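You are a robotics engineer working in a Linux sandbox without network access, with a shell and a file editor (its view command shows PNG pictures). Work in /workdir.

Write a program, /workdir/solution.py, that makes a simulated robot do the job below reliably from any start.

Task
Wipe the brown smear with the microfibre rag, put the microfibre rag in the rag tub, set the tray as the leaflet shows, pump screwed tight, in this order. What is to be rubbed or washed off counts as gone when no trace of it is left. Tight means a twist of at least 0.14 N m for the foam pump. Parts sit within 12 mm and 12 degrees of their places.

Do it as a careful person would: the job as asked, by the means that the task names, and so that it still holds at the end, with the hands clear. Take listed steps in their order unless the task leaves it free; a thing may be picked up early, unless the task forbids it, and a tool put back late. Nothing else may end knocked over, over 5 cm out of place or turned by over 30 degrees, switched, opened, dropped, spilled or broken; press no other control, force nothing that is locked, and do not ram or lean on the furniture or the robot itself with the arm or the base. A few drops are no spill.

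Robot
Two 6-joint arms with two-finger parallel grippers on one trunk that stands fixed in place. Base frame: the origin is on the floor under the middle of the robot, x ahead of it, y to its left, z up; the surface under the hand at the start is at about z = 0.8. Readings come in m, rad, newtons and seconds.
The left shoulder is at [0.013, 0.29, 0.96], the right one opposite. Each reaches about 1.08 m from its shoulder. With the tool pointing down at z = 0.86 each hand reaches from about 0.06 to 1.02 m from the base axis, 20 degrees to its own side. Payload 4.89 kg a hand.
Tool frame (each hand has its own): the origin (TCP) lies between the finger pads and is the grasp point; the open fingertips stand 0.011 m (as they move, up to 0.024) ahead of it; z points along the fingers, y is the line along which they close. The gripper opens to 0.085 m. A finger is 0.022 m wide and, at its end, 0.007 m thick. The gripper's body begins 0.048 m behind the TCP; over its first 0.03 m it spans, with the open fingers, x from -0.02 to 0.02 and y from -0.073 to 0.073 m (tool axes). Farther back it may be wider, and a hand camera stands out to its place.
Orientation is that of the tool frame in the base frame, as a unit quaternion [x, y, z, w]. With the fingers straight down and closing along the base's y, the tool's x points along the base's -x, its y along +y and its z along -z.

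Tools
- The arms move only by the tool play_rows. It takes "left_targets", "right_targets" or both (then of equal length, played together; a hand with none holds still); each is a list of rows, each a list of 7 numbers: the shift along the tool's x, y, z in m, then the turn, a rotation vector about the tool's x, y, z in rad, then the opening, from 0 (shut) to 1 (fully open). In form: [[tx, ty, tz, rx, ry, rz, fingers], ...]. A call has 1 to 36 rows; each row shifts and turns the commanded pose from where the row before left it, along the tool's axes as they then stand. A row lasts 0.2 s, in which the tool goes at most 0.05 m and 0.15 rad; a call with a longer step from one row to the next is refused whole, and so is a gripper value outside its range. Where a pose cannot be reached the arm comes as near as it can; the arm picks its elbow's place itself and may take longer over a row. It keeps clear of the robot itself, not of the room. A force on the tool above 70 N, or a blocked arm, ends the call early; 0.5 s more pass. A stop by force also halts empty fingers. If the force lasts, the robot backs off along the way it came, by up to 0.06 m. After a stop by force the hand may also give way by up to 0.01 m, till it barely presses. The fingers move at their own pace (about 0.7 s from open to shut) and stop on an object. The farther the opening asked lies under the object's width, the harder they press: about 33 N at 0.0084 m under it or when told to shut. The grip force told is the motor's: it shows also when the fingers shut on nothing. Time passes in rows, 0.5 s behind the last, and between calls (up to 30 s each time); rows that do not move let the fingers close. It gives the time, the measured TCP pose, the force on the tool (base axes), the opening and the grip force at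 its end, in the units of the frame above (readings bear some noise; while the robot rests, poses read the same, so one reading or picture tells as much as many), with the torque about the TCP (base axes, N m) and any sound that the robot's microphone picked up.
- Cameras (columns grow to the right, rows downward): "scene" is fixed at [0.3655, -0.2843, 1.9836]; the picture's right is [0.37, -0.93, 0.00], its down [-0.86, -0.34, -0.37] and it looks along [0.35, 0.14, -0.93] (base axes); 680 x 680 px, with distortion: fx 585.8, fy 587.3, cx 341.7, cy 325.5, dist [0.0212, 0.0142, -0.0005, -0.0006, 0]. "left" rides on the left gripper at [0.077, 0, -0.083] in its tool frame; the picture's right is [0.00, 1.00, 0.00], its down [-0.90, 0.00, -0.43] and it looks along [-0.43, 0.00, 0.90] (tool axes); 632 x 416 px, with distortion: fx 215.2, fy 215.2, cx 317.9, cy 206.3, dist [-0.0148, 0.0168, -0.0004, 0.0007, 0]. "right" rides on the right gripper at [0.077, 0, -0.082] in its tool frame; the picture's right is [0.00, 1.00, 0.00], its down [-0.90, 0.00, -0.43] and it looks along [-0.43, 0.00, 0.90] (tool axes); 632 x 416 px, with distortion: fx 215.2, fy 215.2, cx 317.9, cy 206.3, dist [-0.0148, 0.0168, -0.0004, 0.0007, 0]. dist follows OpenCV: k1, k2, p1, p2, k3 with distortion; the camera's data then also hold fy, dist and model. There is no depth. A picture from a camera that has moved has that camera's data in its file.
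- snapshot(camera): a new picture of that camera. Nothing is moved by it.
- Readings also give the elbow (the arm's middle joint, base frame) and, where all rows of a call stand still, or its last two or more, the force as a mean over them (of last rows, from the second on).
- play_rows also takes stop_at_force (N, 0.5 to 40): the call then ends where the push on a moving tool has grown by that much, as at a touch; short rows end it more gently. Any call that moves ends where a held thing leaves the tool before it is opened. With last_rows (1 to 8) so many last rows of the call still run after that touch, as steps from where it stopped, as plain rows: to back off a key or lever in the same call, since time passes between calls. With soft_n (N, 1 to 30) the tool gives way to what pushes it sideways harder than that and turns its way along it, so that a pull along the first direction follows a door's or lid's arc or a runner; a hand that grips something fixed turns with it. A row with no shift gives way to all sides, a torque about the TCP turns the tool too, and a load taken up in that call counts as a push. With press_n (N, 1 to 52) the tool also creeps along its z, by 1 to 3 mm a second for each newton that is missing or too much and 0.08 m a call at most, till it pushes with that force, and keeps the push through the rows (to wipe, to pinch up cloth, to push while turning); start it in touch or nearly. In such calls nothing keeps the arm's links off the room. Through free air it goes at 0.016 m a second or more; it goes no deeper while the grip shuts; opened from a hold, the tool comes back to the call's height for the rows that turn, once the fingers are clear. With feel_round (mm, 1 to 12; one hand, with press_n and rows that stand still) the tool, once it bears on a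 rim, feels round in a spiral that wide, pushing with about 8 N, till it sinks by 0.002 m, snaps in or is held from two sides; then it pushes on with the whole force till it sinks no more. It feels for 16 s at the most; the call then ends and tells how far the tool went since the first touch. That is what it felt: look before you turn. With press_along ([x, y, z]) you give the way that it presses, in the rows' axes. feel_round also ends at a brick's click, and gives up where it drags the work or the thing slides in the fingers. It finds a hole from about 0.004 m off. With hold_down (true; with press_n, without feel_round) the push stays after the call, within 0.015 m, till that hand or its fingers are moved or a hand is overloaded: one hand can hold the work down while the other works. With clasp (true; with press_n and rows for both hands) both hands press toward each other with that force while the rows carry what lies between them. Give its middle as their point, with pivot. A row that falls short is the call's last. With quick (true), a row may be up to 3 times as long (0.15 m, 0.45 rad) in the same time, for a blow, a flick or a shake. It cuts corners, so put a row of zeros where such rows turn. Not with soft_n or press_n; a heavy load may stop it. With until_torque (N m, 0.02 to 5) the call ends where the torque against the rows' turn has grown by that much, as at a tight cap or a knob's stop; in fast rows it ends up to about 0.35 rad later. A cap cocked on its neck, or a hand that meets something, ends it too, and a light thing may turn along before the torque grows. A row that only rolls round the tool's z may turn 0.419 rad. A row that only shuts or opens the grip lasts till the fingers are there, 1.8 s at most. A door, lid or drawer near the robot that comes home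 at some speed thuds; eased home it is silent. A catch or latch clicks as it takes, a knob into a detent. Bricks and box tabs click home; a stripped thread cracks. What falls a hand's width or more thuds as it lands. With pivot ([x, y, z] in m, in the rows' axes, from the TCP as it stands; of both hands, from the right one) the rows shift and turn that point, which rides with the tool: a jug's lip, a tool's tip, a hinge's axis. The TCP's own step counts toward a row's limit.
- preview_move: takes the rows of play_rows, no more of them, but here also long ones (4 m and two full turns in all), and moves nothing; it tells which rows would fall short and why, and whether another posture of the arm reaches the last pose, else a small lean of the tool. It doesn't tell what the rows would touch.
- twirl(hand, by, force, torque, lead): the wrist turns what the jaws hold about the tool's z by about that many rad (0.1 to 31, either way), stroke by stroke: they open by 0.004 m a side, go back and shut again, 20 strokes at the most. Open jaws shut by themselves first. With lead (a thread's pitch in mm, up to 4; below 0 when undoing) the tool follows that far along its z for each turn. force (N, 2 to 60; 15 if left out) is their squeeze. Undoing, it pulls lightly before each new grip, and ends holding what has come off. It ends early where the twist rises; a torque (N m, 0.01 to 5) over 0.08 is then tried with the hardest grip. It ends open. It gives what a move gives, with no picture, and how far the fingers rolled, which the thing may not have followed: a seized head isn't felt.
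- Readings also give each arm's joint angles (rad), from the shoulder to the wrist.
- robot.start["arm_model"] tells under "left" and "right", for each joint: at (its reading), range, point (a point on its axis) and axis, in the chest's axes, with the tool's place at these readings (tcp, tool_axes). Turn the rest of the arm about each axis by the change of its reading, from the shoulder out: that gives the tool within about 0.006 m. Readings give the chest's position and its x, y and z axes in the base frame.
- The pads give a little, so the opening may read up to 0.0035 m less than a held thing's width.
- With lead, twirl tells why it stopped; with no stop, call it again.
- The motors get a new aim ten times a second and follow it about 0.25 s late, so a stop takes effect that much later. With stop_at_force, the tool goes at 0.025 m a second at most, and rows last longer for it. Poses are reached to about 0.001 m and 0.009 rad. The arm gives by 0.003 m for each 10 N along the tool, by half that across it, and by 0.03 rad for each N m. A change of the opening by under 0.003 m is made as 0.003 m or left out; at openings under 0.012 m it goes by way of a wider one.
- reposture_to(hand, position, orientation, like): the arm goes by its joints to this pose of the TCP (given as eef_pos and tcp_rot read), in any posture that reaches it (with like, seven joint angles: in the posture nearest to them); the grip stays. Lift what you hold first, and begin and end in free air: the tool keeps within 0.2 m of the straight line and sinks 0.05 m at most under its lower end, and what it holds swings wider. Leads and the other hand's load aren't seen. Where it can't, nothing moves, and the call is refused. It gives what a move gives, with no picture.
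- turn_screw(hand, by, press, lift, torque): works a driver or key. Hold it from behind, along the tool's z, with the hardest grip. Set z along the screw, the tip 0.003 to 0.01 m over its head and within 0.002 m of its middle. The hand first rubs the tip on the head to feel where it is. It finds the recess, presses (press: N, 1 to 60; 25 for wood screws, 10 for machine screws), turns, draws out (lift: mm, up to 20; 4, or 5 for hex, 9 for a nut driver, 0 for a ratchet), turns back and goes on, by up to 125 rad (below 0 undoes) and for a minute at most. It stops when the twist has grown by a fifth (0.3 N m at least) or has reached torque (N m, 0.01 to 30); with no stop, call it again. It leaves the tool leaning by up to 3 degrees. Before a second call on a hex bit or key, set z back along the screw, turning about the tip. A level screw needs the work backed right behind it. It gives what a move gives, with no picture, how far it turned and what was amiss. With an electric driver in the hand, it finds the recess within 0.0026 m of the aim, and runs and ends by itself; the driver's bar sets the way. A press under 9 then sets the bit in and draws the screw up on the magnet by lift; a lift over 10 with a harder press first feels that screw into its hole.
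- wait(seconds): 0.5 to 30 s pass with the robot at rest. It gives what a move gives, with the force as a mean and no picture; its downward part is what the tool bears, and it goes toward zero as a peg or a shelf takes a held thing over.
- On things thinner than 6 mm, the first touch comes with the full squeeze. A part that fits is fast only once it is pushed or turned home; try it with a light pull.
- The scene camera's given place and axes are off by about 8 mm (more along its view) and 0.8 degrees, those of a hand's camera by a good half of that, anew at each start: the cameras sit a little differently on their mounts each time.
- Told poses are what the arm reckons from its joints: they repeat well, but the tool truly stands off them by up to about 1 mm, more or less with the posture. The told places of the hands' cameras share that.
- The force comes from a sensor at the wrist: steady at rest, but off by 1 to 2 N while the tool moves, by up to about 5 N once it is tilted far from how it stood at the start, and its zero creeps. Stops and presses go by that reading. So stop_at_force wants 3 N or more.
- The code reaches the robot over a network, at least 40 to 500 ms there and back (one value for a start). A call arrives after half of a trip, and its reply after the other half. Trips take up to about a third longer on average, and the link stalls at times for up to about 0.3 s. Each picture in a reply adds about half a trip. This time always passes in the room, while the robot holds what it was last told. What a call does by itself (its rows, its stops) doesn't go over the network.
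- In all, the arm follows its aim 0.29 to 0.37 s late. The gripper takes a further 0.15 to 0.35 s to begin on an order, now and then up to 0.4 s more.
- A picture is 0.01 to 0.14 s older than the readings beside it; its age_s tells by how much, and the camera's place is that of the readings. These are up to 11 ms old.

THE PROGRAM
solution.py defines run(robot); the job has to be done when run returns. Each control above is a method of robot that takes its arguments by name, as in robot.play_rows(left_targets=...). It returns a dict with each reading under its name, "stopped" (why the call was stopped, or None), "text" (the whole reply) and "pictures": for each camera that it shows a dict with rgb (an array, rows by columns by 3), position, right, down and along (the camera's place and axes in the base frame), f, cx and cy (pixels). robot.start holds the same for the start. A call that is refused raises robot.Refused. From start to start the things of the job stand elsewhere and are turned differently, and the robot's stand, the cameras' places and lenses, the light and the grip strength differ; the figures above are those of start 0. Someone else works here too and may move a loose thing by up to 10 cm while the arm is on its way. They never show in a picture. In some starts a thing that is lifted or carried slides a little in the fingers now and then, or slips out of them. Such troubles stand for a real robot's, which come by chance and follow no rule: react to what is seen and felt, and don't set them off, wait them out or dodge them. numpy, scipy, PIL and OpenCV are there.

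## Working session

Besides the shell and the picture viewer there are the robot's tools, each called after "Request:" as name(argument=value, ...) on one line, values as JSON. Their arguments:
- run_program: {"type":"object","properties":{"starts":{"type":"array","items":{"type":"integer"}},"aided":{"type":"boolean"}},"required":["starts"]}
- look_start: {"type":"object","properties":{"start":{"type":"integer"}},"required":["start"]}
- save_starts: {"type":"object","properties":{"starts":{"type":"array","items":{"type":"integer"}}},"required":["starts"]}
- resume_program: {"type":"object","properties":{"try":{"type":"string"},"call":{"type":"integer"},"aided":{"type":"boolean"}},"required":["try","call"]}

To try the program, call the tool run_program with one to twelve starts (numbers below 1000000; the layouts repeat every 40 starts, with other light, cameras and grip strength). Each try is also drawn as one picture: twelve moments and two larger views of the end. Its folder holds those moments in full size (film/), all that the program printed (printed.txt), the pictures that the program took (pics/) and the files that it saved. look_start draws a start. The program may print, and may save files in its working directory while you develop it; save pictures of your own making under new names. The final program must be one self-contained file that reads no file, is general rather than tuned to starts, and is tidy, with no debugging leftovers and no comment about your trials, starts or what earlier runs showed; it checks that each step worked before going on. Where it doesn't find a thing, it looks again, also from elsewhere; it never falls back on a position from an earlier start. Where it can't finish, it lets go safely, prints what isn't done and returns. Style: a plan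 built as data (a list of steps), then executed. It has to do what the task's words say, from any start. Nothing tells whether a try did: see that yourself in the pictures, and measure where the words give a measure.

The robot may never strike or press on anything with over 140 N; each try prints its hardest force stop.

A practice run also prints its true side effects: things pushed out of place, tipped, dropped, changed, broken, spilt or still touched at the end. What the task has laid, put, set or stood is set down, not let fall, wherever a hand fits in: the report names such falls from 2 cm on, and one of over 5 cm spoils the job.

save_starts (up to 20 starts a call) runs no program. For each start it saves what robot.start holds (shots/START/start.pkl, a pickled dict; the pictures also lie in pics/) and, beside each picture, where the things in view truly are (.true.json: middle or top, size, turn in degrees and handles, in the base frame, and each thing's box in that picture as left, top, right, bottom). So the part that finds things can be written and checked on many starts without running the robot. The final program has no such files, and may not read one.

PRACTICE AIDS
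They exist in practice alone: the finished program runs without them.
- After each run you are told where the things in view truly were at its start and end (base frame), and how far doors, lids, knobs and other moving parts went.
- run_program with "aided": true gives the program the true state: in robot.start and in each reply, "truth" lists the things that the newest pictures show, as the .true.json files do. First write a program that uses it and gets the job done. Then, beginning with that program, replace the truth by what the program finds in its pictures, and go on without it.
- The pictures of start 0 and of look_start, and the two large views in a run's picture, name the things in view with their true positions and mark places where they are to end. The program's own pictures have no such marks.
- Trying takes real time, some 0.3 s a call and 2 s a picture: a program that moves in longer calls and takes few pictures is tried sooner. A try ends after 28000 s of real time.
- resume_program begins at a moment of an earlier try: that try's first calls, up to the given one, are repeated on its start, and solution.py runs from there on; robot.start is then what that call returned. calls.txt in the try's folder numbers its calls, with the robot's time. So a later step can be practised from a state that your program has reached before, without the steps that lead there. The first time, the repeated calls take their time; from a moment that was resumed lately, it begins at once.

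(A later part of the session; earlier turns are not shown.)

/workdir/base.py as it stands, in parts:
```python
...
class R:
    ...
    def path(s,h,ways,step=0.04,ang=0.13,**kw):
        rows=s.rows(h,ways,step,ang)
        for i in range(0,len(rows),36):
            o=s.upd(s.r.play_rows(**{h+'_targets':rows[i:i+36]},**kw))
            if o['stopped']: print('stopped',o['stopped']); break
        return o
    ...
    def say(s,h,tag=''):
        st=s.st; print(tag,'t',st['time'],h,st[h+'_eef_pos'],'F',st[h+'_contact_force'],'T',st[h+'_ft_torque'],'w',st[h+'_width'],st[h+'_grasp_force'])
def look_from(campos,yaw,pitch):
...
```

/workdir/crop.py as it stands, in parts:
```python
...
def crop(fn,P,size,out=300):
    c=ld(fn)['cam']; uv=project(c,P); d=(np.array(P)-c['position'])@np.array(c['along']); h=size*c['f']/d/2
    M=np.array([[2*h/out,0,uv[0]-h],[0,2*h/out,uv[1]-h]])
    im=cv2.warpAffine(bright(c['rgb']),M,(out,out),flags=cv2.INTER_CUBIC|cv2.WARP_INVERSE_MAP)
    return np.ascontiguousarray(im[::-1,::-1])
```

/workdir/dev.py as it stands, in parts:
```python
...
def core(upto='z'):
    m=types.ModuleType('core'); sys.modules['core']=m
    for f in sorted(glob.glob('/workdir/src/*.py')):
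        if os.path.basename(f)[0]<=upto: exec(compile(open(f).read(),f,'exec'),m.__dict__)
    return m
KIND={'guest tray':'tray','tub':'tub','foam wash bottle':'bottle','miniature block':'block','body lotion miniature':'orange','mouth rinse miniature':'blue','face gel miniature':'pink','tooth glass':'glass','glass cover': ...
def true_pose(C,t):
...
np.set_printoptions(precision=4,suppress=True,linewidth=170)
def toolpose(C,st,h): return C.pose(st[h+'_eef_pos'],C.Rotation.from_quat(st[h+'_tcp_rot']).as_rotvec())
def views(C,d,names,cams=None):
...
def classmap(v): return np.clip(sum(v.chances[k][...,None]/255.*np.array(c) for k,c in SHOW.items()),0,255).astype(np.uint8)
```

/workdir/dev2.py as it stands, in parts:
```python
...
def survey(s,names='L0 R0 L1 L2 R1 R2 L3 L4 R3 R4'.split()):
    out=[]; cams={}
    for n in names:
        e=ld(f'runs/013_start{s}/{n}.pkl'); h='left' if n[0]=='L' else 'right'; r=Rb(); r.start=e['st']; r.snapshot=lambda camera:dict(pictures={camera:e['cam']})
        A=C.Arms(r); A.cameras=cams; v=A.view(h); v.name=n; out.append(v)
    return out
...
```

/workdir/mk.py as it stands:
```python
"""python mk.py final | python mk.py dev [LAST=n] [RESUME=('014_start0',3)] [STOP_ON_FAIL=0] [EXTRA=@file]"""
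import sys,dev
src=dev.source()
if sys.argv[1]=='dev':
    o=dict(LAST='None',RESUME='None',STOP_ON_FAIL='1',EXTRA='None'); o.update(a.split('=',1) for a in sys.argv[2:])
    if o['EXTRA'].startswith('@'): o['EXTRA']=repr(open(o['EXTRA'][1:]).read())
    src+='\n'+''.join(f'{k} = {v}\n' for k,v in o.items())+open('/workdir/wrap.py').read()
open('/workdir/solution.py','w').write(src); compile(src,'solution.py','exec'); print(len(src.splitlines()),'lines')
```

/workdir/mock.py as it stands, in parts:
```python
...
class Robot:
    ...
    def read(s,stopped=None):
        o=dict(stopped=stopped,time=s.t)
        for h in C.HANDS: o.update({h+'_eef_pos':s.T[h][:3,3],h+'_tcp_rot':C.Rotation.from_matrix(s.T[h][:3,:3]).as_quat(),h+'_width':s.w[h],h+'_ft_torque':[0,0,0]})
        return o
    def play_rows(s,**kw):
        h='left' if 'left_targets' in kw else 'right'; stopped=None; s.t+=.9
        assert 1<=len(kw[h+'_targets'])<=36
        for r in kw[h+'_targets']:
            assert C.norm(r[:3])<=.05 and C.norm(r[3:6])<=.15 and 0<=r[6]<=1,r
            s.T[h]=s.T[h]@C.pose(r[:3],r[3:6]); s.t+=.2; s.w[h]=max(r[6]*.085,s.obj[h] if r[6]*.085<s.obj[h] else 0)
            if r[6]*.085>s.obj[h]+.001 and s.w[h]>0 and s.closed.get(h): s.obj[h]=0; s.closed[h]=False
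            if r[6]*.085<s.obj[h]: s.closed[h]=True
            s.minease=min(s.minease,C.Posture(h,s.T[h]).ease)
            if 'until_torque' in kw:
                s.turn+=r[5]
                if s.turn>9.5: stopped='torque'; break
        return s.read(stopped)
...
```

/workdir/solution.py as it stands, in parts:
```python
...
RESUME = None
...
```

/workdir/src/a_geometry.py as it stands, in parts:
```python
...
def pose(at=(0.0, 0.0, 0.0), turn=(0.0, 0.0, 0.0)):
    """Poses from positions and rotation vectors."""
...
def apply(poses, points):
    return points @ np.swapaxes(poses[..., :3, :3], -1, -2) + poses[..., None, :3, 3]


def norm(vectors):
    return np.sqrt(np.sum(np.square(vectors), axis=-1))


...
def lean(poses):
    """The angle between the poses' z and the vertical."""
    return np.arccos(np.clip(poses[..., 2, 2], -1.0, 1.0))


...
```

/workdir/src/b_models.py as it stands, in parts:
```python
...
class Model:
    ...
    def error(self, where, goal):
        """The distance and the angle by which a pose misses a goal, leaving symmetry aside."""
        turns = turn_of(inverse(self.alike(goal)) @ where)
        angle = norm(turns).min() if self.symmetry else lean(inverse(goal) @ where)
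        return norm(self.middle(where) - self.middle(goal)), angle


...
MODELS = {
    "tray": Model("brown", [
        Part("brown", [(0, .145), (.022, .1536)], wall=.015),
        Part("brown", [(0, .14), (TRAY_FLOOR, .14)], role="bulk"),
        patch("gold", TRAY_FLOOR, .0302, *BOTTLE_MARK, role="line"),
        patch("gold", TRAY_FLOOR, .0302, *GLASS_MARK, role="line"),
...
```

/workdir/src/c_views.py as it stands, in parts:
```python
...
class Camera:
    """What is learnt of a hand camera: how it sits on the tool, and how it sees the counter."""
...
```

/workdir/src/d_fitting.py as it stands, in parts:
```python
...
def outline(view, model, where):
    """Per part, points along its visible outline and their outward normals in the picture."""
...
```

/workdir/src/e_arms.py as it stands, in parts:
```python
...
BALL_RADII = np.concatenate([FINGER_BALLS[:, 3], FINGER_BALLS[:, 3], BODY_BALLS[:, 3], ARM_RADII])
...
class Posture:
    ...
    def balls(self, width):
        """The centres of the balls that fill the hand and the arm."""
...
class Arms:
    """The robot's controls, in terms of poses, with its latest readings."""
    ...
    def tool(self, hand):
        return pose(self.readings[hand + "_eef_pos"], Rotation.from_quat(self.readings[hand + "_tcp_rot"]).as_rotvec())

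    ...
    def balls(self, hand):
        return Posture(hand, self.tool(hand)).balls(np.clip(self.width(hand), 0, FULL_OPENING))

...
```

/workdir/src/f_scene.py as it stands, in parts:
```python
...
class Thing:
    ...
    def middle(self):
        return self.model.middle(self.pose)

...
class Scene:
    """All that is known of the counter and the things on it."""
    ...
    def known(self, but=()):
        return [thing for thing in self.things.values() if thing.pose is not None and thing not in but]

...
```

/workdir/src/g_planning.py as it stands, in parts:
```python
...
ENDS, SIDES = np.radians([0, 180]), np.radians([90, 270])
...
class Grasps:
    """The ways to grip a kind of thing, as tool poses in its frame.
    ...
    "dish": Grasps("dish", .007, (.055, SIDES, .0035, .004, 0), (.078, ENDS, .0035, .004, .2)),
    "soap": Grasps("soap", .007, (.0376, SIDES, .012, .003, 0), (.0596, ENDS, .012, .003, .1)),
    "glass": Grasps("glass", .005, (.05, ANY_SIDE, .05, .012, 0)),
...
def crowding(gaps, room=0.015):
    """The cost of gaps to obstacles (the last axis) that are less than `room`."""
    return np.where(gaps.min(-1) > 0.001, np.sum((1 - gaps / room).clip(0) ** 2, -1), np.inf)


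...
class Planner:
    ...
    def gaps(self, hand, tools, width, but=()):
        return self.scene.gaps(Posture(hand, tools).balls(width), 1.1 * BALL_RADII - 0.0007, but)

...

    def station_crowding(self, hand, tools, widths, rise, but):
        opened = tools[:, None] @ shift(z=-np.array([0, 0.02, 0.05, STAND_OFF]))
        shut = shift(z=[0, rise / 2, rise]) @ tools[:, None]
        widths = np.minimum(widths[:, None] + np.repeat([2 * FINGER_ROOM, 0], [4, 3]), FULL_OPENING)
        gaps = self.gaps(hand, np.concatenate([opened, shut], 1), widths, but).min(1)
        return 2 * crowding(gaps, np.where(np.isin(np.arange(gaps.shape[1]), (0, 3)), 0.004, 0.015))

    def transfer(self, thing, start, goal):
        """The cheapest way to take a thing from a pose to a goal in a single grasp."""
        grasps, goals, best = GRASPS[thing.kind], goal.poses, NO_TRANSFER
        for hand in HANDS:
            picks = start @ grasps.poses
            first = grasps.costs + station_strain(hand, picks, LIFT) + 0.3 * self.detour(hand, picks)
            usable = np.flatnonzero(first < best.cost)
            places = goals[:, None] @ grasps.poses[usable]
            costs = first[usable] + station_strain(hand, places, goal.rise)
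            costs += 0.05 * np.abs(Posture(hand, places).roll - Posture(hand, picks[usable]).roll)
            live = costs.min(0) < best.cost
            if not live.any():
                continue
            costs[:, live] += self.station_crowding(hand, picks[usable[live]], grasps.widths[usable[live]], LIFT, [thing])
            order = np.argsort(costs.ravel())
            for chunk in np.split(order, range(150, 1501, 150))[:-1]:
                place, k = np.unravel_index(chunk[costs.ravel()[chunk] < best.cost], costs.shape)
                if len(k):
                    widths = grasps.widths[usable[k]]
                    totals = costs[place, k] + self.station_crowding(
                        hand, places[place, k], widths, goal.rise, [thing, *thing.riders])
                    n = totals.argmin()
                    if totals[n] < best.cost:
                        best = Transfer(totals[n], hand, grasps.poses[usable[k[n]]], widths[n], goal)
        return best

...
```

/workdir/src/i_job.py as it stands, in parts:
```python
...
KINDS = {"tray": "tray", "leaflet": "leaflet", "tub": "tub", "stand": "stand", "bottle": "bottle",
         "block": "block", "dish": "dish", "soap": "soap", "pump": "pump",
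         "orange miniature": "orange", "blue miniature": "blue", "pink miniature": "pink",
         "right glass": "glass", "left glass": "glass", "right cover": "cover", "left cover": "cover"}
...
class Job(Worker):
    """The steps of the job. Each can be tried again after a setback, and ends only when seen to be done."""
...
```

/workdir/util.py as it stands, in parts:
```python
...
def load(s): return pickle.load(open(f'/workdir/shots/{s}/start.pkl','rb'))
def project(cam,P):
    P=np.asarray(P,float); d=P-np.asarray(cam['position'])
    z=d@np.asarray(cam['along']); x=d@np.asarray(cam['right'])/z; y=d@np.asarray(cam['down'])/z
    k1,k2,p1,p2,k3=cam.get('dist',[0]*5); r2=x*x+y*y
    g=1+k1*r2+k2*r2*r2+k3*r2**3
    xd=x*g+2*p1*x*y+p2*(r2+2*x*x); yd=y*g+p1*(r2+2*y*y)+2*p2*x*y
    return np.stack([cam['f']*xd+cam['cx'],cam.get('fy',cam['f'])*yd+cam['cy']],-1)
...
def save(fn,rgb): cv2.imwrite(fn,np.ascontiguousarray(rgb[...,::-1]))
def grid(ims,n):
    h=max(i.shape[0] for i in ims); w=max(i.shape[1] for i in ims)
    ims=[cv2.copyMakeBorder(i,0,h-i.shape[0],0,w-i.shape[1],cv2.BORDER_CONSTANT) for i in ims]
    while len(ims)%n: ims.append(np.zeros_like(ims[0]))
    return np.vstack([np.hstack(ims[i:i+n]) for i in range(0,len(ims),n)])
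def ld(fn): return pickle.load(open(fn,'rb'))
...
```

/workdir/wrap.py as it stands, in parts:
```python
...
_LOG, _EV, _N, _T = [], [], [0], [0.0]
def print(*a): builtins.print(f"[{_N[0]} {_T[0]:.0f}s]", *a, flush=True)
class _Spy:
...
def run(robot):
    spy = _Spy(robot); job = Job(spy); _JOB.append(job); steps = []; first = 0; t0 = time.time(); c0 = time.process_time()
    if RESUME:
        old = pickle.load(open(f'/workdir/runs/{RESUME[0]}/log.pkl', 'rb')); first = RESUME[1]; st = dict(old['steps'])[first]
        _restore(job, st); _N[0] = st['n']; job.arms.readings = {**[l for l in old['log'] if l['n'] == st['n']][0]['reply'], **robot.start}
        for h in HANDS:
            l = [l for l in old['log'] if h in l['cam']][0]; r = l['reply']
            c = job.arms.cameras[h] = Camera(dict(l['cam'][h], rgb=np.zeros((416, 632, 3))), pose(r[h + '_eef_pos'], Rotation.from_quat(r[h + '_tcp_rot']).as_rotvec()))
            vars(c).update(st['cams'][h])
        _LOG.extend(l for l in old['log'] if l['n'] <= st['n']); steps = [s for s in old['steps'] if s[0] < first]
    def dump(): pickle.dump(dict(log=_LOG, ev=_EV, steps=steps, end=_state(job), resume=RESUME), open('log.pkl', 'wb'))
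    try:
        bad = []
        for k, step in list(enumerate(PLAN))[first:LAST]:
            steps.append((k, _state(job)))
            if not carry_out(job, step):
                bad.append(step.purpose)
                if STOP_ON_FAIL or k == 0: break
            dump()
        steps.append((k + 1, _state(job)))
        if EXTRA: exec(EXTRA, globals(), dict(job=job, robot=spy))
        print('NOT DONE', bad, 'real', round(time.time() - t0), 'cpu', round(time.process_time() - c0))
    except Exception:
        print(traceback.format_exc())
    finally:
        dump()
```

```bash
cd /workdir && python - <<'E'
p='src/g_planning.py'; s=open(p).read()
s=s.replace('''    def station_crowding(self, hand, tools, widths, rise, but):
''','''    def station_crowding(self, hand, tools, widths, rise, but, support=None):
        """The cost of what the hand comes near to at a grasp. It may come close to what the thing rests on."""
        rooms = [0.004, 0.015, 0.015] + [0.004 if thing in (support, self.scene["tray"]) else 0.015
                                         for thing in self.scene.known(but)]
''')
s=s.replace('''        gaps = self.gaps(hand, np.concatenate([opened, shut], 1), widths, but).min(1)
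        return 2 * crowding(gaps, np.where(np.isin(np.arange(gaps.shape[1]), (0, 3)), 0.004, 0.015))''','''        return 2 * crowding(self.gaps(hand, np.concatenate([opened, shut], 1), widths, but).min(1), np.array(rooms))''')
s=s.replace("widths, goal.rise, [thing, *thing.riders])","widths, goal.rise, [thing, *thing.riders], goal.support)")
s=s.replace('"soap": Grasps("soap", .007, (.0376, SIDES, .012, .003, 0), (.0596, ENDS, .012, .003, .1))','"soap": Grasps("soap", .007, (.0376, SIDES, .0135, .003, 0), (.0596, ENDS, .0135, .003, .1))')
open(p,'w').write(s)
E
OMP_NUM_THREADS=1 python mock.py '[0]' v; python mk.py dev
```

```text
0 562s cpu 8 ease 0.3 right cov:l c0.4 t0 aside; left cove:l c0.2 t0 aside; bottle:r c0.6 t10; pump:r c1.8 t48; dish:r c0.6 t0; soap:r c1.0 t0; right gla:l c0.9 t20; left glas:l c1.3 t30; right cov:l c0.9 t20; left cove:l c0.3 t0; block:r c0.2 t0; orange mi:r c1.4 t30; blue mini:r c0.3 t0; pink mini:r c0.2 t0
2033 lines
```

Request:
run_program(starts=[0,5,12,3], aided=true)

```text
start 0: the program ran to its end; ended at 94 s after 41 calls; force stops 0; side effects: wt cover0 is still touched; picture: runs/015_start0/film.png
truly, at the start (base frame, m): microfibre rag middle [0.696, -0.151, 0.807], its own corners [[0.589, -0.116, 0.805], [0.586, -0.128, 0.808], [0.782, -0.091, 0.807], [0.786, -0.089, 0.805]], 53% lying open; brown smear middle [0.678, 0.135, 0.8], turned -90.0 degrees; tub top [0.733, 0.368, 0.804], turned -75.0 degrees; guest tray middle [0.7, -0.151, 0.812], turned -89.0 degrees; foam wash bottle middle [0.959, -0.454, 0.862], turned -127.0 degrees; miniature block middle [0.699, -0.393, 0.812], turned -114.0 degrees; body lotion miniature middle [1.042, -0.546, 0.841], turned -170.0 degrees; mouth rinse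 miniature middle [0.891, -0.455, 0.841], turned 96.0 degrees; face gel miniature middle [0.521, -0.405, 0.841], turned 45.0 degrees; tooth glass middle [0.884, 0.131, 0.843], turned -58.0 degrees; glass cover middle [0.793, 0.135, 0.808], turned -66.0 degrees; tooth glass middle [0.99, 0.126, 0.843], turned 9.0 degrees; glass cover middle [0.687, 0.145, 0.808], turned -147.0 degrees; china dish middle [0.696, -0.541, 0.808], turned 92.0 degrees; guest soap middle [0.724, -0.677, 0.811], turned 68.0 degrees; foam pump middle [0.802, -0.525, 0.811], turned -30.0 degrees
truly, at the end (base frame, m): microfibre rag middle [0.696, -0.151, 0.807], its own corners [[0.589, -0.116, 0.805], [0.586, -0.128, 0.808], [0.782, -0.091, 0.807], [0.786, -0.089, 0.805]], 53% lying open; brown smear middle [0.678, 0.135, 0.8], turned -90.0 degrees; tub top [0.733, 0.368, 0.804], turned -75.0 degrees; guest tray middle [0.7, -0.151, 0.812], turned -89.0 degrees; foam wash bottle middle [0.959, -0.454, 0.862], turned -127.0 degrees; miniature block middle [0.699, -0.393, 0.812], turned -114.0 degrees; body lotion miniature middle [1.042, -0.546, 0.841], turned -170.0 degrees; mouth rinse miniature middle [0.891, -0.455, 0.841], turned 96.0 degrees; face gel miniature middle [0.521, -0.405, 0.841], turned 45.0 degrees; tooth glass middle [0.884, 0.131, 0.843], turned -58.0 degrees; glass cover middle [0.796, 0.22, 0.837], turned 6.0 degrees; tooth glass middle [0.99, 0.126, 0.843], turned 9.0 degrees; glass cover middle [0.687, 0.145, 0.808], turned -147.0 degrees; china dish middle [0.696, -0.541, 0.808], turned 92.0 degrees; guest soap middle [0.724, -0.677, 0.811], turned 68.0 degrees; foam pump middle [0.802, -0.525, 0.811], turned -30.0 degrees
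[23 42s] done: find the things
[26 70s] take right cover left cost 0.34 w 0.058 tilt 0 roll -0.0 to None
[31 79s] setback (clear the smear): the right cover was not gripped: the fingers stand 0.0544 m apart
[32 79s] the right cover is not where it was, but 0.086 m away
[34 82s] take right cover left cost 0.20 w 0.058 tilt 0 roll 0.4 to None
[41 94s] setback (clear the smear): the right cover cannot be set down there as it is held
[41 94s] setback (clear the smear): the right cover cannot be set down there as it is held
[41 94s] setback (clear the smear): the right cover cannot be set down there as it is held
[41 94s] NOT DONE ['clear the smear'] real 103 cpu 27

start 5: the program ran to its end; ended at 138 s after 66 calls; force stops 0; side effects: wt cover0 is still touched; picture: runs/015_start5/film.png
truly, at the start (base frame, m): microfibre rag middle [0.552, -0.109, 0.807], its own corners [[0.445, -0.075, 0.805], [0.442, -0.088, 0.808], [0.637, -0.047, 0.807], [0.641, -0.045, 0.805]], 53% lying open; brown smear middle [0.578, 0.185, 0.8], turned -90.0 degrees; tub top [0.742, 0.39, 0.804], turned -98.0 degrees; guest tray middle [0.556, -0.109, 0.812], turned -88.0 degrees; foam wash bottle middle [0.926, -0.409, 0.862], turned 95.0 degrees; miniature block middle [0.479, -0.411, 0.812], turned -97.0 degrees; body lotion miniature middle [0.645, -0.505, 0.841], turned -68.0 degrees; mouth rinse miniature middle [0.756, -0.447, 0.841], turned -99.0 degrees; face gel miniature middle [0.759, -0.544, 0.841], turned 140.0 degrees; tooth glass middle [0.794, 0.123, 0.843], turned -15.0 degrees; glass cover middle [0.559, 0.149, 0.808], turned -16.0 degrees; tooth glass middle [0.858, 0.229, 0.843], turned -53.0 degrees; glass cover middle [0.677, 0.138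, 0.808], turned 136.0 degrees; china dish middle [0.608, -0.335, 0.808], turned 137.0 degrees; guest soap middle [0.912, -0.54, 0.811], turned -58.0 degrees; foam pump middle [0.631, -0.564, 0.811], turned -91.0 degrees
truly, at the end (base frame, m): microfibre rag middle [0.552, -0.109, 0.807], its own corners [[0.445, -0.075, 0.805], [0.442, -0.088, 0.808], [0.637, -0.047, 0.807], [0.641, -0.045, 0.805]], 53% lying open; brown smear middle [0.578, 0.185, 0.8], turned -90.0 degrees; tub top [0.742, 0.39, 0.804], turned -98.0 degrees; guest tray middle [0.556, -0.109, 0.812], turned -88.0 degrees; foam wash bottle middle [0.926, -0.409, 0.862], turned 95.0 degrees; miniature block middle [0.479, -0.411, 0.812], turned -97.0 degrees; body lotion miniature middle [0.645, -0.505, 0.841], turned -68.0 degrees; mouth rinse miniature middle [0.756, -0.447, 0.841], turned -99.0 degrees; face gel miniature middle [0.759, -0.544, 0.841], turned 140.0 degrees; tooth glass middle [0.794, 0.123, 0.843], turned -15.0 degrees; glass cover middle [0.431, 0.135, 0.857], turned -168.0 degrees; tooth glass middle [0.858, 0.229, 0.843], turned -53.0 degrees; glass cover middle [0.677, 0.138, 0.808], turned 136.0 degrees; china dish middle [0.608, -0.335, 0.808], turned 137.0 degrees; guest soap middle [0.912, -0.54, 0.811], turned -58.0 degrees; foam pump middle [0.631, -0.564, 0.811], turned -91.0 degrees
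[23 46s] done: find the things
[25 70s] take right cover right cost 0.31 w 0.058 tilt 0 roll -1.1 to None
[39 95s] take right cover right cost 0.10 w 0.058 tilt 0 roll 1.6 to None
[57 122s] take right cover right cost 0.10 w 0.058 tilt 0 roll 1.6 to None
[63 134s] setback (clear the smear): the right hand did not get where it should (None)
[64 135s] setback (clear the smear): the right hand did not get where it should (None)
[65 136s] setback (clear the smear): the right hand did not get where it should (None)
[66 138s] setback (clear the smear): the right hand did not get where it should (None)
[66 138s] NOT DONE ['clear the smear'] real 142 cpu 29

start 12: the program ran to its end; ended at 125 s after 57 calls; force stops 0; side effects: wt cover0 is still touched; picture: runs/015_start12/film.png
truly, at the start (base frame, m): microfibre rag middle [0.632, -0.044, 0.807], its own corners [[0.528, -0.004, 0.805], [0.524, -0.016, 0.808], [0.721, 0.012, 0.807], [0.726, 0.014, 0.805]], 53% lying open; brown smear middle [0.578, 0.235, 0.8], turned -90.0 degrees; tub top [0.61, 0.461, 0.804], turned -119.0 degrees; guest tray middle [0.636, -0.044, 0.812], turned -91.0 degrees; foam wash bottle middle [0.65, -0.387, 0.862], turned -172.0 degrees; miniature block middle [0.453, -0.318, 0.812], turned 78.0 degrees; body lotion miniature middle [0.957, -0.354, 0.841], turned -127.0 degrees; mouth rinse miniature middle [0.862, -0.436, 0.841], turned -89.0 degrees; face gel miniature middle [0.388, -0.451, 0.841], turned 54.0 degrees; tooth glass middle [0.701, 0.214, 0.843], turned -3.0 degrees; glass cover middle [0.583, 0.203, 0.808], turned -132.0 degrees; tooth glass middle [0.896, 0.255, 0.843], turned 163.0 degrees; glass cover middle [0.81, 0.307, 0.808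], turned -69.0 degrees; china dish middle [0.648, -0.526, 0.808], turned -118.0 degrees; guest soap middle [0.614, -0.264, 0.811], turned -148.0 degrees; foam pump middle [0.792, -0.252, 0.893], turned 27.0 degrees
truly, at the end (base frame, m): microfibre rag middle [0.632, -0.044, 0.807], its own corners [[0.528, -0.004, 0.805], [0.524, -0.016, 0.808], [0.721, 0.012, 0.807], [0.726, 0.014, 0.805]], 53% lying open; brown smear middle [0.578, 0.235, 0.8], turned -90.0 degrees; tub top [0.61, 0.461, 0.804], turned -119.0 degrees; guest tray middle [0.636, -0.044, 0.812], turned -91.0 degrees; foam wash bottle middle [0.65, -0.387, 0.862], turned -172.0 degrees; miniature block middle [0.453, -0.318, 0.812], turned 78.0 degrees; body lotion miniature middle [0.957, -0.354, 0.841], turned -127.0 degrees; mouth rinse miniature middle [0.862, -0.436, 0.841], turned -89.0 degrees; face gel miniature middle [0.388, -0.451, 0.841], turned 54.0 degrees; tooth glass middle [0.67, 0.165, 0.825], turned 126.0 degrees; glass cover middle [0.406, 0.242, 0.837], turned 60.0 degrees; tooth glass middle [0.896, 0.255, 0.843], turned 163.0 degrees; glass cover middle [0.81, 0.307, 0.808], turned -69.0 degrees; china dish middle [0.648, -0.526, 0.808], turned -118.0 degrees; guest soap middle [0.614, -0.264, 0.811], turned -148.0 degrees; foam pump middle [0.792, -0.252, 0.893], turned 27.0 degrees
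[23 43s] done: find the things
[26 71s] take left glass left cost 0.30 w 0.05 tilt 0 roll -0.4 to None
[33 86s] setback (clear the smear): the left glass has slipped out of the fingers
[36 90s] take left cover left cost 0.29 w 0.058 tilt 0 roll 2.6 to None
[50 114s] take left cover left cost 0.11 w 0.058 tilt 0 roll -0.6 to None
[57 125s] setback (clear the smear): the left cover cannot be set down there as it is held
[57 125s] setback (clear the smear): the left cover cannot be set down there as it is held
[57 125s] setback (clear the smear): the left cover cannot be set down there as it is held
[57 125s] NOT DONE ['clear the smear'] real 130 cpu 29

start 3: the program ran to its end; ended at 319 s after 144 calls; force stops 0; side effects: none; picture: runs/015_start3/film.png
truly, at the start (base frame, m): microfibre rag middle [0.631, 0.087, 0.807], its own corners [[0.536, 0.146, 0.805], [0.53, 0.135, 0.808], [0.729, 0.125, 0.807], [0.733, 0.126, 0.805]], 53% lying open; brown smear middle [0.678, 0.285, 0.8], turned -90.0 degrees; tub top [0.724, 0.477, 0.804], turned -89.0 degrees; guest tray middle [0.635, 0.086, 0.812], turned -102.0 degrees; foam wash bottle middle [0.7, -0.457, 0.862], turned -80.0 degrees; miniature block middle [0.614, -0.232, 0.812], turned 7.0 degrees; body lotion miniature middle [0.774, -0.169, 0.841], turned 100.0 degrees; mouth rinse miniature middle [0.684, -0.368, 0.841], turned -101.0 degrees; face gel miniature middle [0.967, -0.333, 0.841], turned -12.0 degrees; tooth glass middle [1.037, 0.301, 0.843], turned 113.0 degrees; glass cover middle [0.813, 0.324, 0.808], turned 8.0 degrees; tooth glass middle [0.909, 0.321, 0.843], turned -77.0 degrees; glass cover middle [0.878, 0.129, 0.808], turned -83.0 degrees; china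 dish middle [0.468, -0.346, 0.808], turned 116.0 degrees; guest soap middle [0.9, -0.443, 0.811], turned -115.0 degrees; foam pump middle [0.799, -0.322, 0.817], turned 176.0 degrees
truly, at the end (base frame, m): microfibre rag middle [0.721, 0.487, 0.817], its own corners [[0.677, 0.53, 0.805], [0.673, 0.505, 0.805], [0.714, 0.544, 0.805], [0.71, 0.54, 0.805]], 32% lying open; brown smear middle [0.678, 0.285, 0.8], turned -90.0 degrees; tub top [0.724, 0.477, 0.804], turned -89.0 degrees; guest tray middle [0.635, 0.086, 0.812], turned -102.0 degrees; foam wash bottle middle [0.55, 0.094, 0.866], turned 83.0 degrees; miniature block middle [0.614, -0.232, 0.812], turned 7.0 degrees; body lotion miniature middle [0.774, -0.169, 0.841], turned 100.0 degrees; mouth rinse miniature middle [0.684, -0.368, 0.841], turned -101.0 degrees; face gel miniature middle [0.967, -0.333, 0.841], turned -12.0 degrees; tooth glass middle [1.037, 0.301, 0.843], turned 113.0 degrees; glass cover middle [0.947, 0.443, 0.808], turned -127.0 degrees; tooth glass middle [0.909, 0.321, 0.843], turned -77.0 degrees; glass cover middle [0.878, 0.129, 0.808], turned -83.0 degrees; china dish middle [0.468, -0.346, 0.808], turned 116.0 degrees; guest soap middle [0.9, -0.443, 0.811], turned -115.0 degrees; foam pump middle [0.799, -0.322, 0.817], turned 176.0 degrees
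[23 46s] done: find the things
[26 76s] the tray is not where it was, but 0.025 m away
[26 76s] take right cover left cost 0.51 w 0.058 tilt 0 roll 2.4 to None
[31 86s] setback (clear the smear): the right cover was not gripped: the fingers stand 0.0543 m apart
[33 91s] the right cover is not where it was, but 0.094 m away
[35 95s] take right cover left cost 0.45 w 0.058 tilt 10 roll -0.1 to None
[53 128s] done: clear the smear
[55 133s] the tray is not where it was, but 0.027 m away
[68 172s] done: wipe the smear
[77 191s] done: put the rag in the tub
[77 191s] done: leave the tub in its place
[77 191s] done: leave the tray in its place
[82 204s] take bottle right cost 0.14 w 0.054 tilt 0 roll 0.3 to the tray
[96 231s] the bottle is not where it was, but 0.045 m away
[104 244s] take bottle right cost 0.04 w 0.054 tilt 0 roll -2.1 to the tray
[116 264s] the bottle is not where it was, but 0.035 m away
[124 276s] take bottle right cost 0.03 w 0.054 tilt 0 roll 0.3 to the tray
[140 301s] done: stand the bottle on the tray
[144 319s] setback (put the pump in the bottle): there is no way to grip the pump
[144 319s] setback (put the pump in the bottle): there is no way to grip the pump
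[144 319s] setback (put the pump in the bottle): there is no way to grip the pump
[144 319s] setback (put the pump in the bottle): there is no way to grip the pump
[144 319s] NOT DONE ['put the pump in the bottle'] real 375 cpu 55
```

```bash
cd /workdir && cat > lg.py <<'E'
"""log tools: R=Run('015_start0'); R.view(n); R.scene(state); R.report(); R.show([...])"""
import dev,pickle,sys,glob,os,cv2,numpy as np,types
from util import grid,save
C=dev.core()
def rgb(v): return np.clip(v.colour**.7*170,0,255).astype(np.uint8)
class Run:
    def __init__(s,name):
        s.name=name; s.d=pickle.load(open(f'/workdir/runs/{name}/log.pkl','rb')); s.log={l['n']:l for l in s.d['log']}; s.ev=s.d['ev']; s.cams={}
    def reply(s,n): return s.log[n]['reply']
    def pic(s,n):
        l=s.log[n]; h=l['kw']['camera']; r=s
        while not (f:=glob.glob(f'/workdir/runs/{r.name}/pics/*{n:03d}_{h}.png')): r=Run(r.d['resume'][0])
        return h,dict(l['cam'][h],rgb=cv2.imread(f[0])[...,::-1].copy())
    def view(s,n):
        h,p=s.pic(n); r=types.SimpleNamespace(start=s.reply(n),snapshot=lambda camera:dict(pictures={camera:p})); A=C.Arms(r)
        c=A.cameras[h]=s.cams.get(h) or C.Camera(p,A.tool(h)); s.cams[h]=c; vars(c).update(s.d['end']['cams'][h]); v=A.view(h); v.n=n; v.hand=h; return v
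    def scene(s,st):
        sc=C.Scene(C.KINDS)
        for k,d in st['things'].items():
            t=sc[k]; t.pose,t.lost,t.votes,t.riders=d['pose'],d['lost'],d['votes'],[sc[r] for r in d['riders']]
        sc.low,sc.high,sc.smear=st['low'],st['high'],st['smear']; return sc
    def state(s,n):
        """beliefs after all that followed call n"""
        e=[e for e in s.ev if e['n']>n]; return e[0]['state'] if e else s.d['end']
    def at(s,n): return [e for e in s.ev if e['n']==n and e['what']=='view'][0]['state']
    def truth(s,n,kind,near):
        ts=[dev.true_pose(C,t) for t in s.reply(n).get('truth') or [] if dev.KIND.get(t['name'])==kind]
        m=C.MODELS[kind]; return min(ts,key=lambda T:C.norm(m.middle(T)-m.middle(near))) if ts else None
    def err(s,n,name,W):
        k=C.KINDS[name]; m=C.MODELS[k]; T=s.truth(n,k,W)
        if T is None: return '?'
        d=(m.middle(W)-m.middle(T))*1000; return f"{d[0]:.1f},{d[1]:.1f},{d[2]:.1f} {np.degrees(m.error(W,T)[1]):.0f}d"+(f" lean{np.degrees(C.lean(W)):.0f}/{np.degrees(C.lean(T)):.0f}" if max(C.lean(W),C.lean(T))>.02 else '')
    def report(s,a=24,b=9999,only=None):
        for e in s.ev:
            if a<=e['n']<=b and e['what']!='view' and (not only or any(o in e['thing'] for o in only)):
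                W0=e['state']['things'][e['thing']]['pose']; W=e['out'][0] if e['what']=='search' else e['after']
                print(e['n'],e['what'][-4:],e['thing'][:9],'|',s.err(e['n'],e['thing'],W0) if W0 is not None else '','->',s.err(e['n'],e['thing'],W) if W is not None else None,f"{e['out'][1]:.2f}" if e['what']=='search' else '' if e['out'] else 'LOST')
    def draw(s,n,cls=False,before=False,k=1,names=None,crop=(0,340,66,566)):
        v=s.view(n); sc=s.scene(s.at(n) if before else s.state(n)); im=cv2.resize(dev.classmap(v) if cls else rgb(v),None,fx=k,fy=k,interpolation=cv2.INTER_CUBIC)
        for t in sc.known():
            if names is not None and t.name not in names or ((t.middle-v.eye)@v.pose[:3,2]<.03): continue
            for part,pts,_ in C.outline(v,t.model,t.pose):
                for a in (v.project(C.apply(t.pose,pts))+.5)*k-.5:
                    if 0<=a[0]<im.shape[1] and 0<=a[1]<im.shape[0]: im[int(a[1]+.5)-(k>1):int(a[1]+.5)+1,int(a[0]+.5)-(k>1):int(a[0]+.5)+1]=(255,0,255) if t.lost else (255,0,0)
        im=np.ascontiguousarray(im[int(crop[0]*k):int(crop[1]*k),int(crop[2]*k):int(crop[3]*k)]); cv2.putText(im,f'{s.name[9:]}:{n}',(4,16),0,.55,(255,255,0),2); return im
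    def calls(s,a,b):
        for n in range(a,b+1):
            if n not in s.log: continue
            l=s.log[n]; r=l['reply']; kw=l['kw']; h=kw.get('camera') or ('left' if 'left_targets' in kw else 'right')
            if l['name']=='snapshot': print(n,'snap',h); continue
            print(n,h[0],len(kw[h+'_targets']),'op%.4f'%(kw[h+'_targets'][-1][6]*.085),*[k[:7] for k in kw if 'targets' not in k],r[h+'_eef_pos'],'w',r[h+'_width'],'g',r[h+'_grasp_force'],'F',r[h+'_contact_force'],(r['stopped'] or '')[:70])
E
python - <<'E'
from lg import *
R=Run('015_start0'); R.report(); R.calls(26,41)
R=Run('015_start12'); R.report(); R.calls(26,33)
R=Run('015_start5'); R.report();R.calls(60,66)
E
```

```text
26 rack right cov | 0.0,-0.4,0.0 0d -> 0.3,-0.1,0.0 0d 
32 arch right cov | -54.7,-66.1,0.0 0d -> 1.0,-0.9,0.0 0d 0.86
32 rack right cov | 0.4,0.0,0.0 0d -> 0.4,0.0,0.0 0d 
34 rack right cov | 0.4,0.0,0.0 0d -> -0.0,-0.6,0.0 0d 
39 hand right cov | -0.5,0.7,-1.2 0d -> 2.8,-1.4,-2.9 1d 
41 hand right cov | 2.0,2.4,-3.5 0d -> 0.8,1.2,-0.7 14d lean14/0 
26 snap left
27 l 3 op0.0840 [0.793, 0.1346, 0.8886] w 0.0852 g 0.1 F [-0.2, -0.2, 0.5] 
28 l 14 op0.0840 stop_at [0.7929, 0.1347, 0.8227] w 0.0852 g 0.1 F [-0.2, -0.1, 0.6] 
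29 l 1 op0.0540 [0.7929, 0.1347, 0.8227] w 0.0544 g 0.0 F [-0.1, -0.2, 0.4] 
30 l 1 op0.0840 [0.7929, 0.1347, 0.8227] w 0.0843 g 0.1 F [-0.2, -0.2, 0.3] 
31 l 4 op0.0840 [0.7933, 0.1351, 0.908] w 0.0843 g 0.1 F [-0.3, -0.5, -0.7] 
32 snap left
33 l 7 op0.0840 [0.848, 0.2007, 0.9074] w 0.0843 g 0.0 F [-0.1, 0.0, 0.3] 
34 snap left
35 l 3 op0.0840 [0.8488, 0.1999, 0.8875] w 0.0843 g 0.0 F [-0.2, -0.5, 0.4] 
36 l 13 op0.0840 stop_at [0.847, 0.2006, 0.8226] w 0.0843 g 0.0 F [-0.3, -0.3, 0.8] 
37 l 1 op0.0540 [0.8469, 0.2006, 0.8227] w 0.0576 g 9.8 F [-0.4, -0.2, 0.4] 
38 l 3 op0.0540 [0.8474, 0.2007, 0.8629] w 0.0576 g 10.0 F [0.1, -0.1, -0.4] 
39 snap left
40 l 12 op0.0540 [0.7953, 0.2197, 0.8504] w 0.0576 g 9.9 F [-0.1, -0.5, 0.0] 
41 snap left
26 rack left glas | 0.2,0.4,-0.5 0d -> 0.9,0.7,-0.5 0d 
31 hand left glas | 1.3,0.3,0.0 0d -> 8.2,2.8,-7.3 10d lean10/0 
33 arch tray | 0.9,-0.1,0.0 0d -> 10.4,25.1,4.0 141d 0.29
33 hand left glas | -8.3,-4.6,-5.8 0d -> -11.3,-6.3,-3.9 6d lean6/0 LOST
36 rack left cove | 0.1,0.2,0.0 0d -> -0.7,0.3,0.0 0d 
41 hand left cove | 0.9,0.8,-1.0 0d -> -9.8,-3.3,-9.3 11d lean11/0 
43 hand left cove | 7.8,4.5,-11.0 0d -> 7.1,4.2,-10.7 2d lean2/0 
48 rack left cove | 8.0,5.0,0.0 0d -> 0.8,-0.1,0.0 0d 
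50 rack left cove | 0.8,-0.1,0.0 0d -> 0.6,-0.1,0.0 0d 
55 hand left cove | 0.4,-0.1,0.2 0d -> 6.7,3.5,-5.9 22d lean22/0 
57 hand left cove | 7.8,4.5,-3.1 0d -> 20.4,11.7,-20.8 28d lean28/0 
26 snap left
27 l 3 op0.0760 [0.7016, 0.2155, 0.9371] w 0.0764 g 0.1 F [-0.2, 0.4, 0.7] 
28 l 14 op0.0760 stop_at [0.7021, 0.214, 0.8707] w 0.0764 g 0.0 F [0.4, 0.4, 0.7] 
29 l 1 op0.0450 [0.7021, 0.2141, 0.8709] w 0.0508 g 25.5 F [-0.2, 0.6, 0.4] 
30 l 3 op0.0450 [0.7022, 0.2142, 0.9107] w 0.0508 g 25.4 F [0.1, 0.2, -0.6] 
31 snap left
32 l 24 op0.0450 [0.7386, 0.2043, 0.9013] w 0.0508 g 25.4 F [-0.1, 0.1, -1.1] 
33 snap left
25 rack right cov | 0.1,-1.0,0.0 0d -> 0.2,-0.3,0.0 0d 
30 hand right cov | -0.5,-0.4,-0.8 0d -> -1.8,5.6,-4.4 13d lean13/0 
32 hand right cov | 4.4,-5.0,-3.0 0d -> 6.7,-7.2,-5.3 2d lean2/0 
37 rack right cov | 7.0,-7.0,0.0 0d -> -0.5,-0.2,0.0 0d 
39 rack right cov | -0.5,-0.2,0.0 0d -> -0.3,-0.6,0.0 0d 
44 hand right cov | -0.4,0.0,-1.2 0d -> 3.7,-4.2,-3.7 17d lean17/0 
46 hand right cov | 4.1,-4.8,-2.0 2d lean2/0 -> 0.9,-1.7,-1.8 16d lean16/0 
48 hand right cov | 0.5,-1.0,-1.8 0d -> 6.0,-6.6,-7.5 12d lean12/0 
50 hand right cov | 6.9,-8.2,-5.6 0d -> 7.8,-9.2,-6.7 1d lean1/0 
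55 rack right cov | 7.0,-8.0,0.0 0d -> -0.7,-0.0,0.0 0d 
57 rack right cov | -0.7,-0.0,0.0 0d -> -0.7,0.3,0.0 0d 
62 hand right cov | -1.5,0.6,-1.2 0d -> 1.5,-2.5,-15.0 44d lean44/0 
60 r 1 op0.0540 [0.4296, 0.1347, 0.8229] w 0.0568 g 13.6 F [0.7, 0.0, 0.6] 
61 r 3 op0.0540 [0.4295, 0.1345, 0.8629] w 0.0568 g 14.1 F [0.1, 0.4, 0.9] 
62 snap right
63 r 8 op0.0540 [0.4279, 0.1377, 0.8707] w 0.0568 g 14.2 F [0.3, 0.5, 0.6] 
64 r 5 op0.0540 [0.4279, 0.1377, 0.8706] w 0.0568 g 13.6 F [0.3, 0.4, 0.7] 
65 r 5 op0.0540 [0.4279, 0.1377, 0.8706] w 0.0568 g 13.8 F [0.4, 0.2, 0.6] 
66 r 5 op0.0540 [0.4279, 0.1377, 0.8706] w 0.0568 g 13.8 F [0.3, 0.3, 0.7] 
```

```bash
cd /workdir && python - <<'E'
from lg import *
from util import ld
def ap(r):
    A=C.Arms(types.SimpleNamespace(start=r)); a,b=A.balls('left'),A.balls('right'); D=C.cdist(a,b)-C.BALL_RADII-C.BALL_RADII[:,None]; i,j=np.unravel_index(D.argmin(),D.shape)
    return round(D.min(),3),i-len(a),j-len(a),r['left_eef_pos'],r['right_eef_pos']
R=Run('015_start5')
for n in (30,32,44,60,62,63,66): print(n,ap(R.reply(n)))
print(R.reply(64)['text'][:600])
print('010',ap(ld('runs/010_start0/two.pkl')['st']))
for n in ('glass1','glass2','cover2'): print(n,ap(ld(f'runs/011_start0/{n}.pkl')['st']))
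ims=[]
for r,ns in (('015_start0',(39,41)),('015_start12',(31,33,41)),('015_start5',(62,))):
    R=Run(r)
    for n in ns: ims+= [R.draw(n,before=True,crop=(100,400,166,466)),R.draw(n,cls=True,crop=(100,400,166,466))]
save('v/a.png',grid(ims,4))
E
```

```text
Traceback (most recent call last):
  File "<stdin>", line 7, in <module>
  File "<stdin>", line 4, in ap
  File "/workdir/src/e_arms.py", line 94, in __init__
    self.opening = {hand: min(self.width(hand), FULL_OPENING) for hand in HANDS}
                              ~~~~~~~~~~^^^^^^
  File "/workdir/src/e_arms.py", line 101, in width
    return self.readings[hand + "_width"]
           ~~~~~~~~~~~~~^^^^^^^^^^^^^^^^^
KeyError: 'left_width'
```

View /workdir/v/a.png

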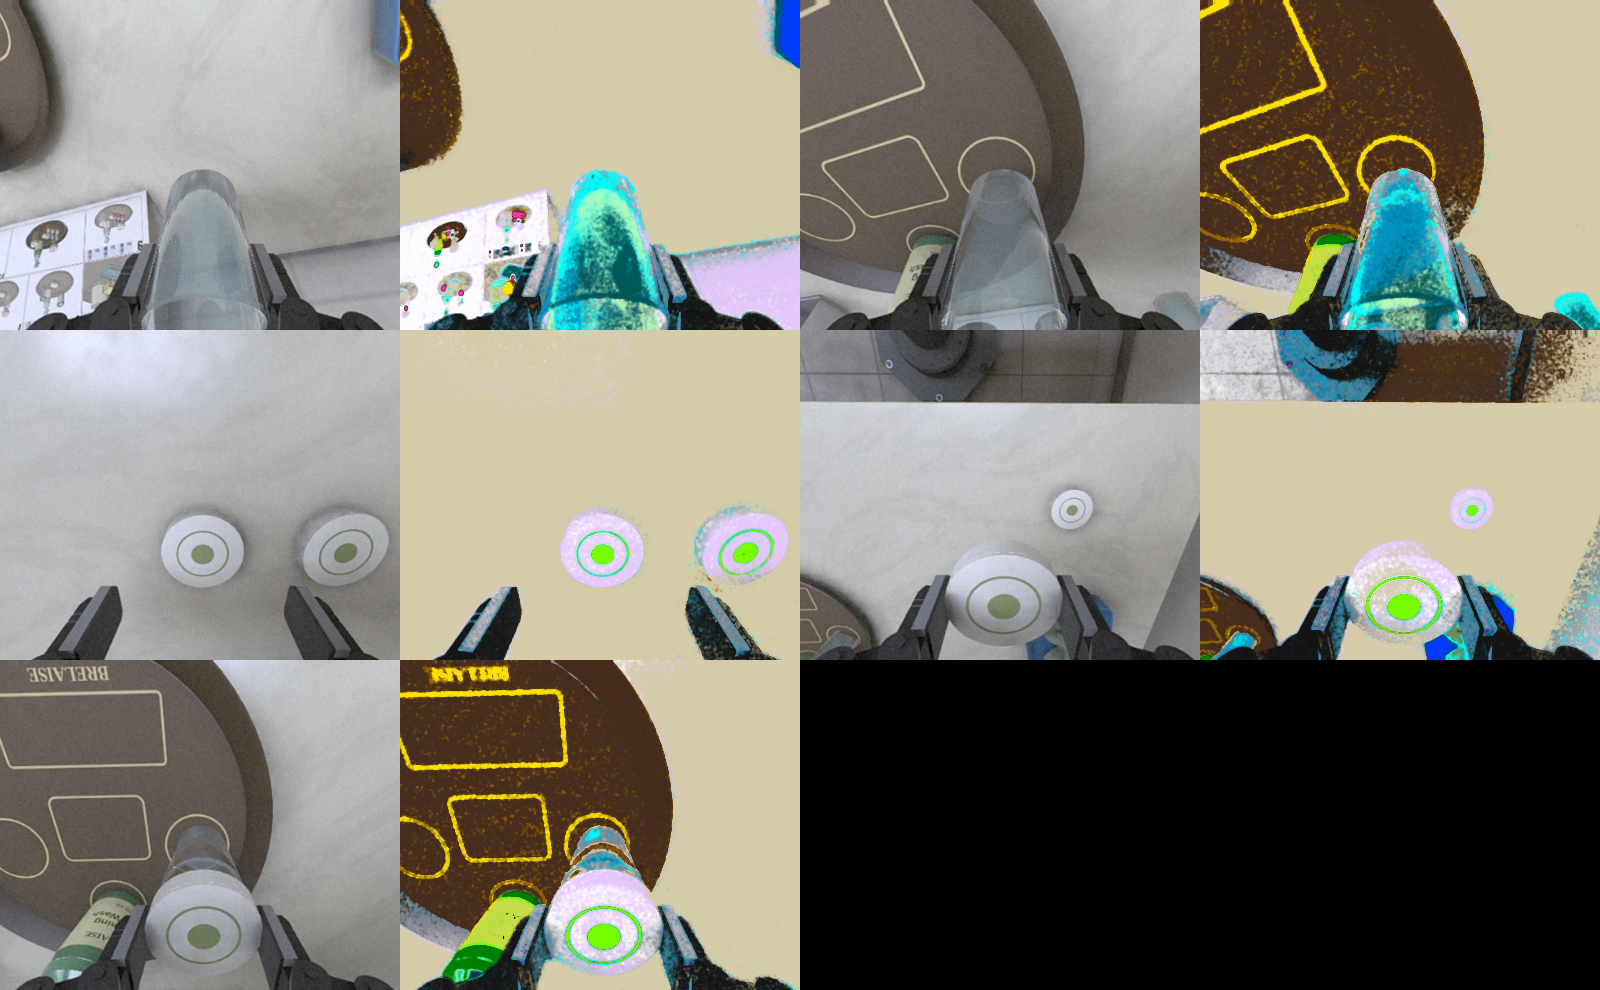

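```bash
cd /workdir && python - <<'E'
p='lg.py'; s=open(p).read()
s=s.replace("    def reply(s,n): return s.log[n]['reply']\n","""    def reply(s,n):
        o={}
        for k in sorted(s.log):
            if k<=n: o.update(s.log[k]['reply'])
        return o
""")
open(p,'w').write(s)
p='wrap.py'; s=open(p).read()
s=s.replace("_N[0] = st['n']; job.arms.readings = {**[l for l in old['log'] if l['n'] == st['n']][0]['reply'], **robot.start}","_N[0] = st['n']")
s=s.replace("    spy = _Spy(robot); job = Job(spy);","""    spy = _Spy(robot)
    if RESUME:
        old = pickle.load(open(f'/workdir/runs/{RESUME[0]}/log.pkl', 'rb')); spy.start = {}
        for l in old['log']:
            if l['n'] <= dict(old['steps'])[RESUME[1]]['n']: spy.start.update(l['reply'])
    else: _LOG.append(dict(n=0, name='start', kw={}, reply={k: v for k, v in robot.start.items() if k != 'pictures'}, cam={}))
    job = Job(spy);""")
s=s.replace("""            l = [l for l in old['log'] if h in l['cam']][0]; r = l['reply']
""","""            l = [l for l in old['log'] if h in l['cam']][0]; r = old['log'][old['log'].index(l) - 1]['reply']
""").replace("old['log'][old['log'].index(l) - 1]","[k for k in old['log'] if k['n'] == l['n'] - 1][0]")
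open(p,'w').write(s)
E
python - <<'E'
from lg import *
from util import ld
def ap(r):
    A=C.Arms(types.SimpleNamespace(start=r)); a,b=A.balls('left'),A.balls('right'); D=C.cdist(a,b)-C.BALL_RADII-C.BALL_RADII[:,None]; i,j=np.unravel_index(D.argmin(),D.shape)
    return float(round(D.min(),3)),int(i-len(a)),int(j-len(a)),r['left_eef_pos'],r['right_eef_pos']
R=Run('015_start5'); print(R.log[62]['reply'].keys())
for n in (30,32,44,60,62,63,66): print(n,ap(R.reply(n)))
print([l for l in R.reply(64)['text'].split('\n') if not l.startswith(('left','right','chest','truth'))])
print('010',ap(ld('runs/010_start0/two.pkl')['st']))
for n in ('glass1','glass2','cover2'): print(n,ap(ld(f'runs/011_start0/{n}.pkl')['st']))
ims=[]
for r,ns in (('015_start0',(39,41)),('015_start12',(31,33,41)),('015_start5',(62,))):
    R=Run(r)
    for n in ns: ims+= [R.draw(n,before=True,crop=(130,380,191,441)),R.draw(n,cls=True,crop=(130,380,191,441))]
save('v/a.png',grid(ims,4))
E
```

```text
dict_keys(['stopped', 'text', 'taken', 'truth'])
30 (0.119, -30, -2, [0.329, 0.2487, 1.1198], [0.5594, 0.1486, 0.8623])
32 (0.01, -40, -15, [0.3289, 0.2487, 1.1198], [0.4314, 0.1331, 0.851])
44 (0.052, -30, -15, [0.3291, 0.2487, 1.1198], [0.4296, 0.1321, 0.8619])
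60 (0.064, -40, -15, [0.329, 0.2487, 1.1198], [0.4296, 0.1347, 0.8229])
62 (0.052, -30, -15, [0.329, 0.2487, 1.1198], [0.4295, 0.1345, 0.8629])
63 (-0.002, -40, -15, [0.329, 0.2486, 1.1198], [0.4279, 0.1377, 0.8707])
66 (-0.002, -40, -15, [0.329, 0.2486, 1.1198], [0.4279, 0.1377, 0.8706])
['time: 135.1']
010 (0.016, -18, -59, [0.7905, -0.1432, 0.8609], [0.7939, -0.1464, 0.944])
glass1 (0.138, -22, -43, [0.8642, 0.1314, 1.0295], [0.7926, -0.146, 1.0422])
glass2 (0.008, -15, -20, [0.7177, -0.0556, 0.9012], [0.7924, -0.146, 1.0423])
cover2 (-0.013, -16, -20, [0.7111, -0.0557, 0.9651], [0.7924, -0.1462, 1.0424])Traceback (most recent call last):
  File "<stdin>", line 14, in <module>
  File "/workdir/lg.py", line 43, in draw
    v=s.view(n); sc=s.scene(s.at(n) if before else s.state(n)); im=cv2.resize(dev.classmap(v) if cls else rgb(v),None,fx=k,fy=k,interpolation=cv2.INTER_CUBIC)
  File "/workdir/lg.py", line 19, in view
    h,p=s.pic(n); r=types.SimpleNamespace(start=s.reply(n),snapshot=lambda camera:dict(pictures={camera:p})); A=C.Arms(r)
        ~~~~~^^^
  File "/workdir/lg.py", line 16, in pic
    while not (f:=glob.glob(f'/workdir/runs/{r.name}/pics/*{n:03d}_{h}.png')): r=Run(r.d['resume'][0])
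                                                                                     ~~~~~~~~~~~~~^^^
TypeError: 'NoneType' object is not subscriptable
```

```bash
cd /workdir && ls runs/015_start0/pics | grep png | tr '\n' ' '; python -c "
from lg import *
R=Run('015_start0'); print([n for n,l in R.log.items() if l['name']=='snapshot'])"; head -5 runs/015_start0/calls.txt | cut -c1-150; tail -2 runs/015_start0/calls.txt | cut -c1-150
```

```text
000_left.png 000_right.png 000_scene.png 002_left.png 004_right.png 008_right.png 010_right.png 014_left.png 017_left.png 020_left.png 023_left.png 027_right.png 029_right.png 034_left.png 042_left.png 044_left.png 051_left.png 054_left.png [2, 4, 7, 9, 12, 14, 16, 18, 21, 23, 26, 32, 34, 39, 41]
1 1.3 s play_rows
2 1.4 s snapshot
3 3.5 s play_rows
4 3.6 s snapshot
5 5.5 s play_rows
40 94.1 s play_rows
41 94.3 s snapshot
```

```bash
cd /workdir && python - <<'E'
p='lg.py'; s=open(p).read()
i=s.index("        l=s.log[n]; h=l['kw']['camera']"); j=s.index("    def view")
s=s[:i]+"""        l=s.log[n]; h=l['kw']['camera']; ns=[k for k in sorted(s.log) if s.log[k]['name']=='snapshot']
        if n<min(e['n'] for e in s.ev): return Run(s.d['resume'][0]).pic(n)
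        f=sorted(glob.glob(f'/workdir/runs/{s.name}/pics/*.png'),key=lambda f:int(os.path.basename(f).split('_')[0]))[ns.index(n)-len(ns)]; assert h in f
        return h,dict(l['cam'][h],rgb=cv2.imread(f)[...,::-1].copy())
"""+s[j:]
open(p,'w').write(s)
E
python - <<'E'
from lg import *
ims=[]
for r,ns in (('015_start0',(39,41)),('015_start12',(31,33,41)),('015_start5',(62,))):
    R=Run(r)
    for n in ns: ims+= [R.draw(n,before=True,crop=(130,380,191,441)),R.draw(n,cls=True,crop=(130,380,191,441))]
save('v/a.png',grid(ims,4)); print('ok')
E
```

```text
ok
```

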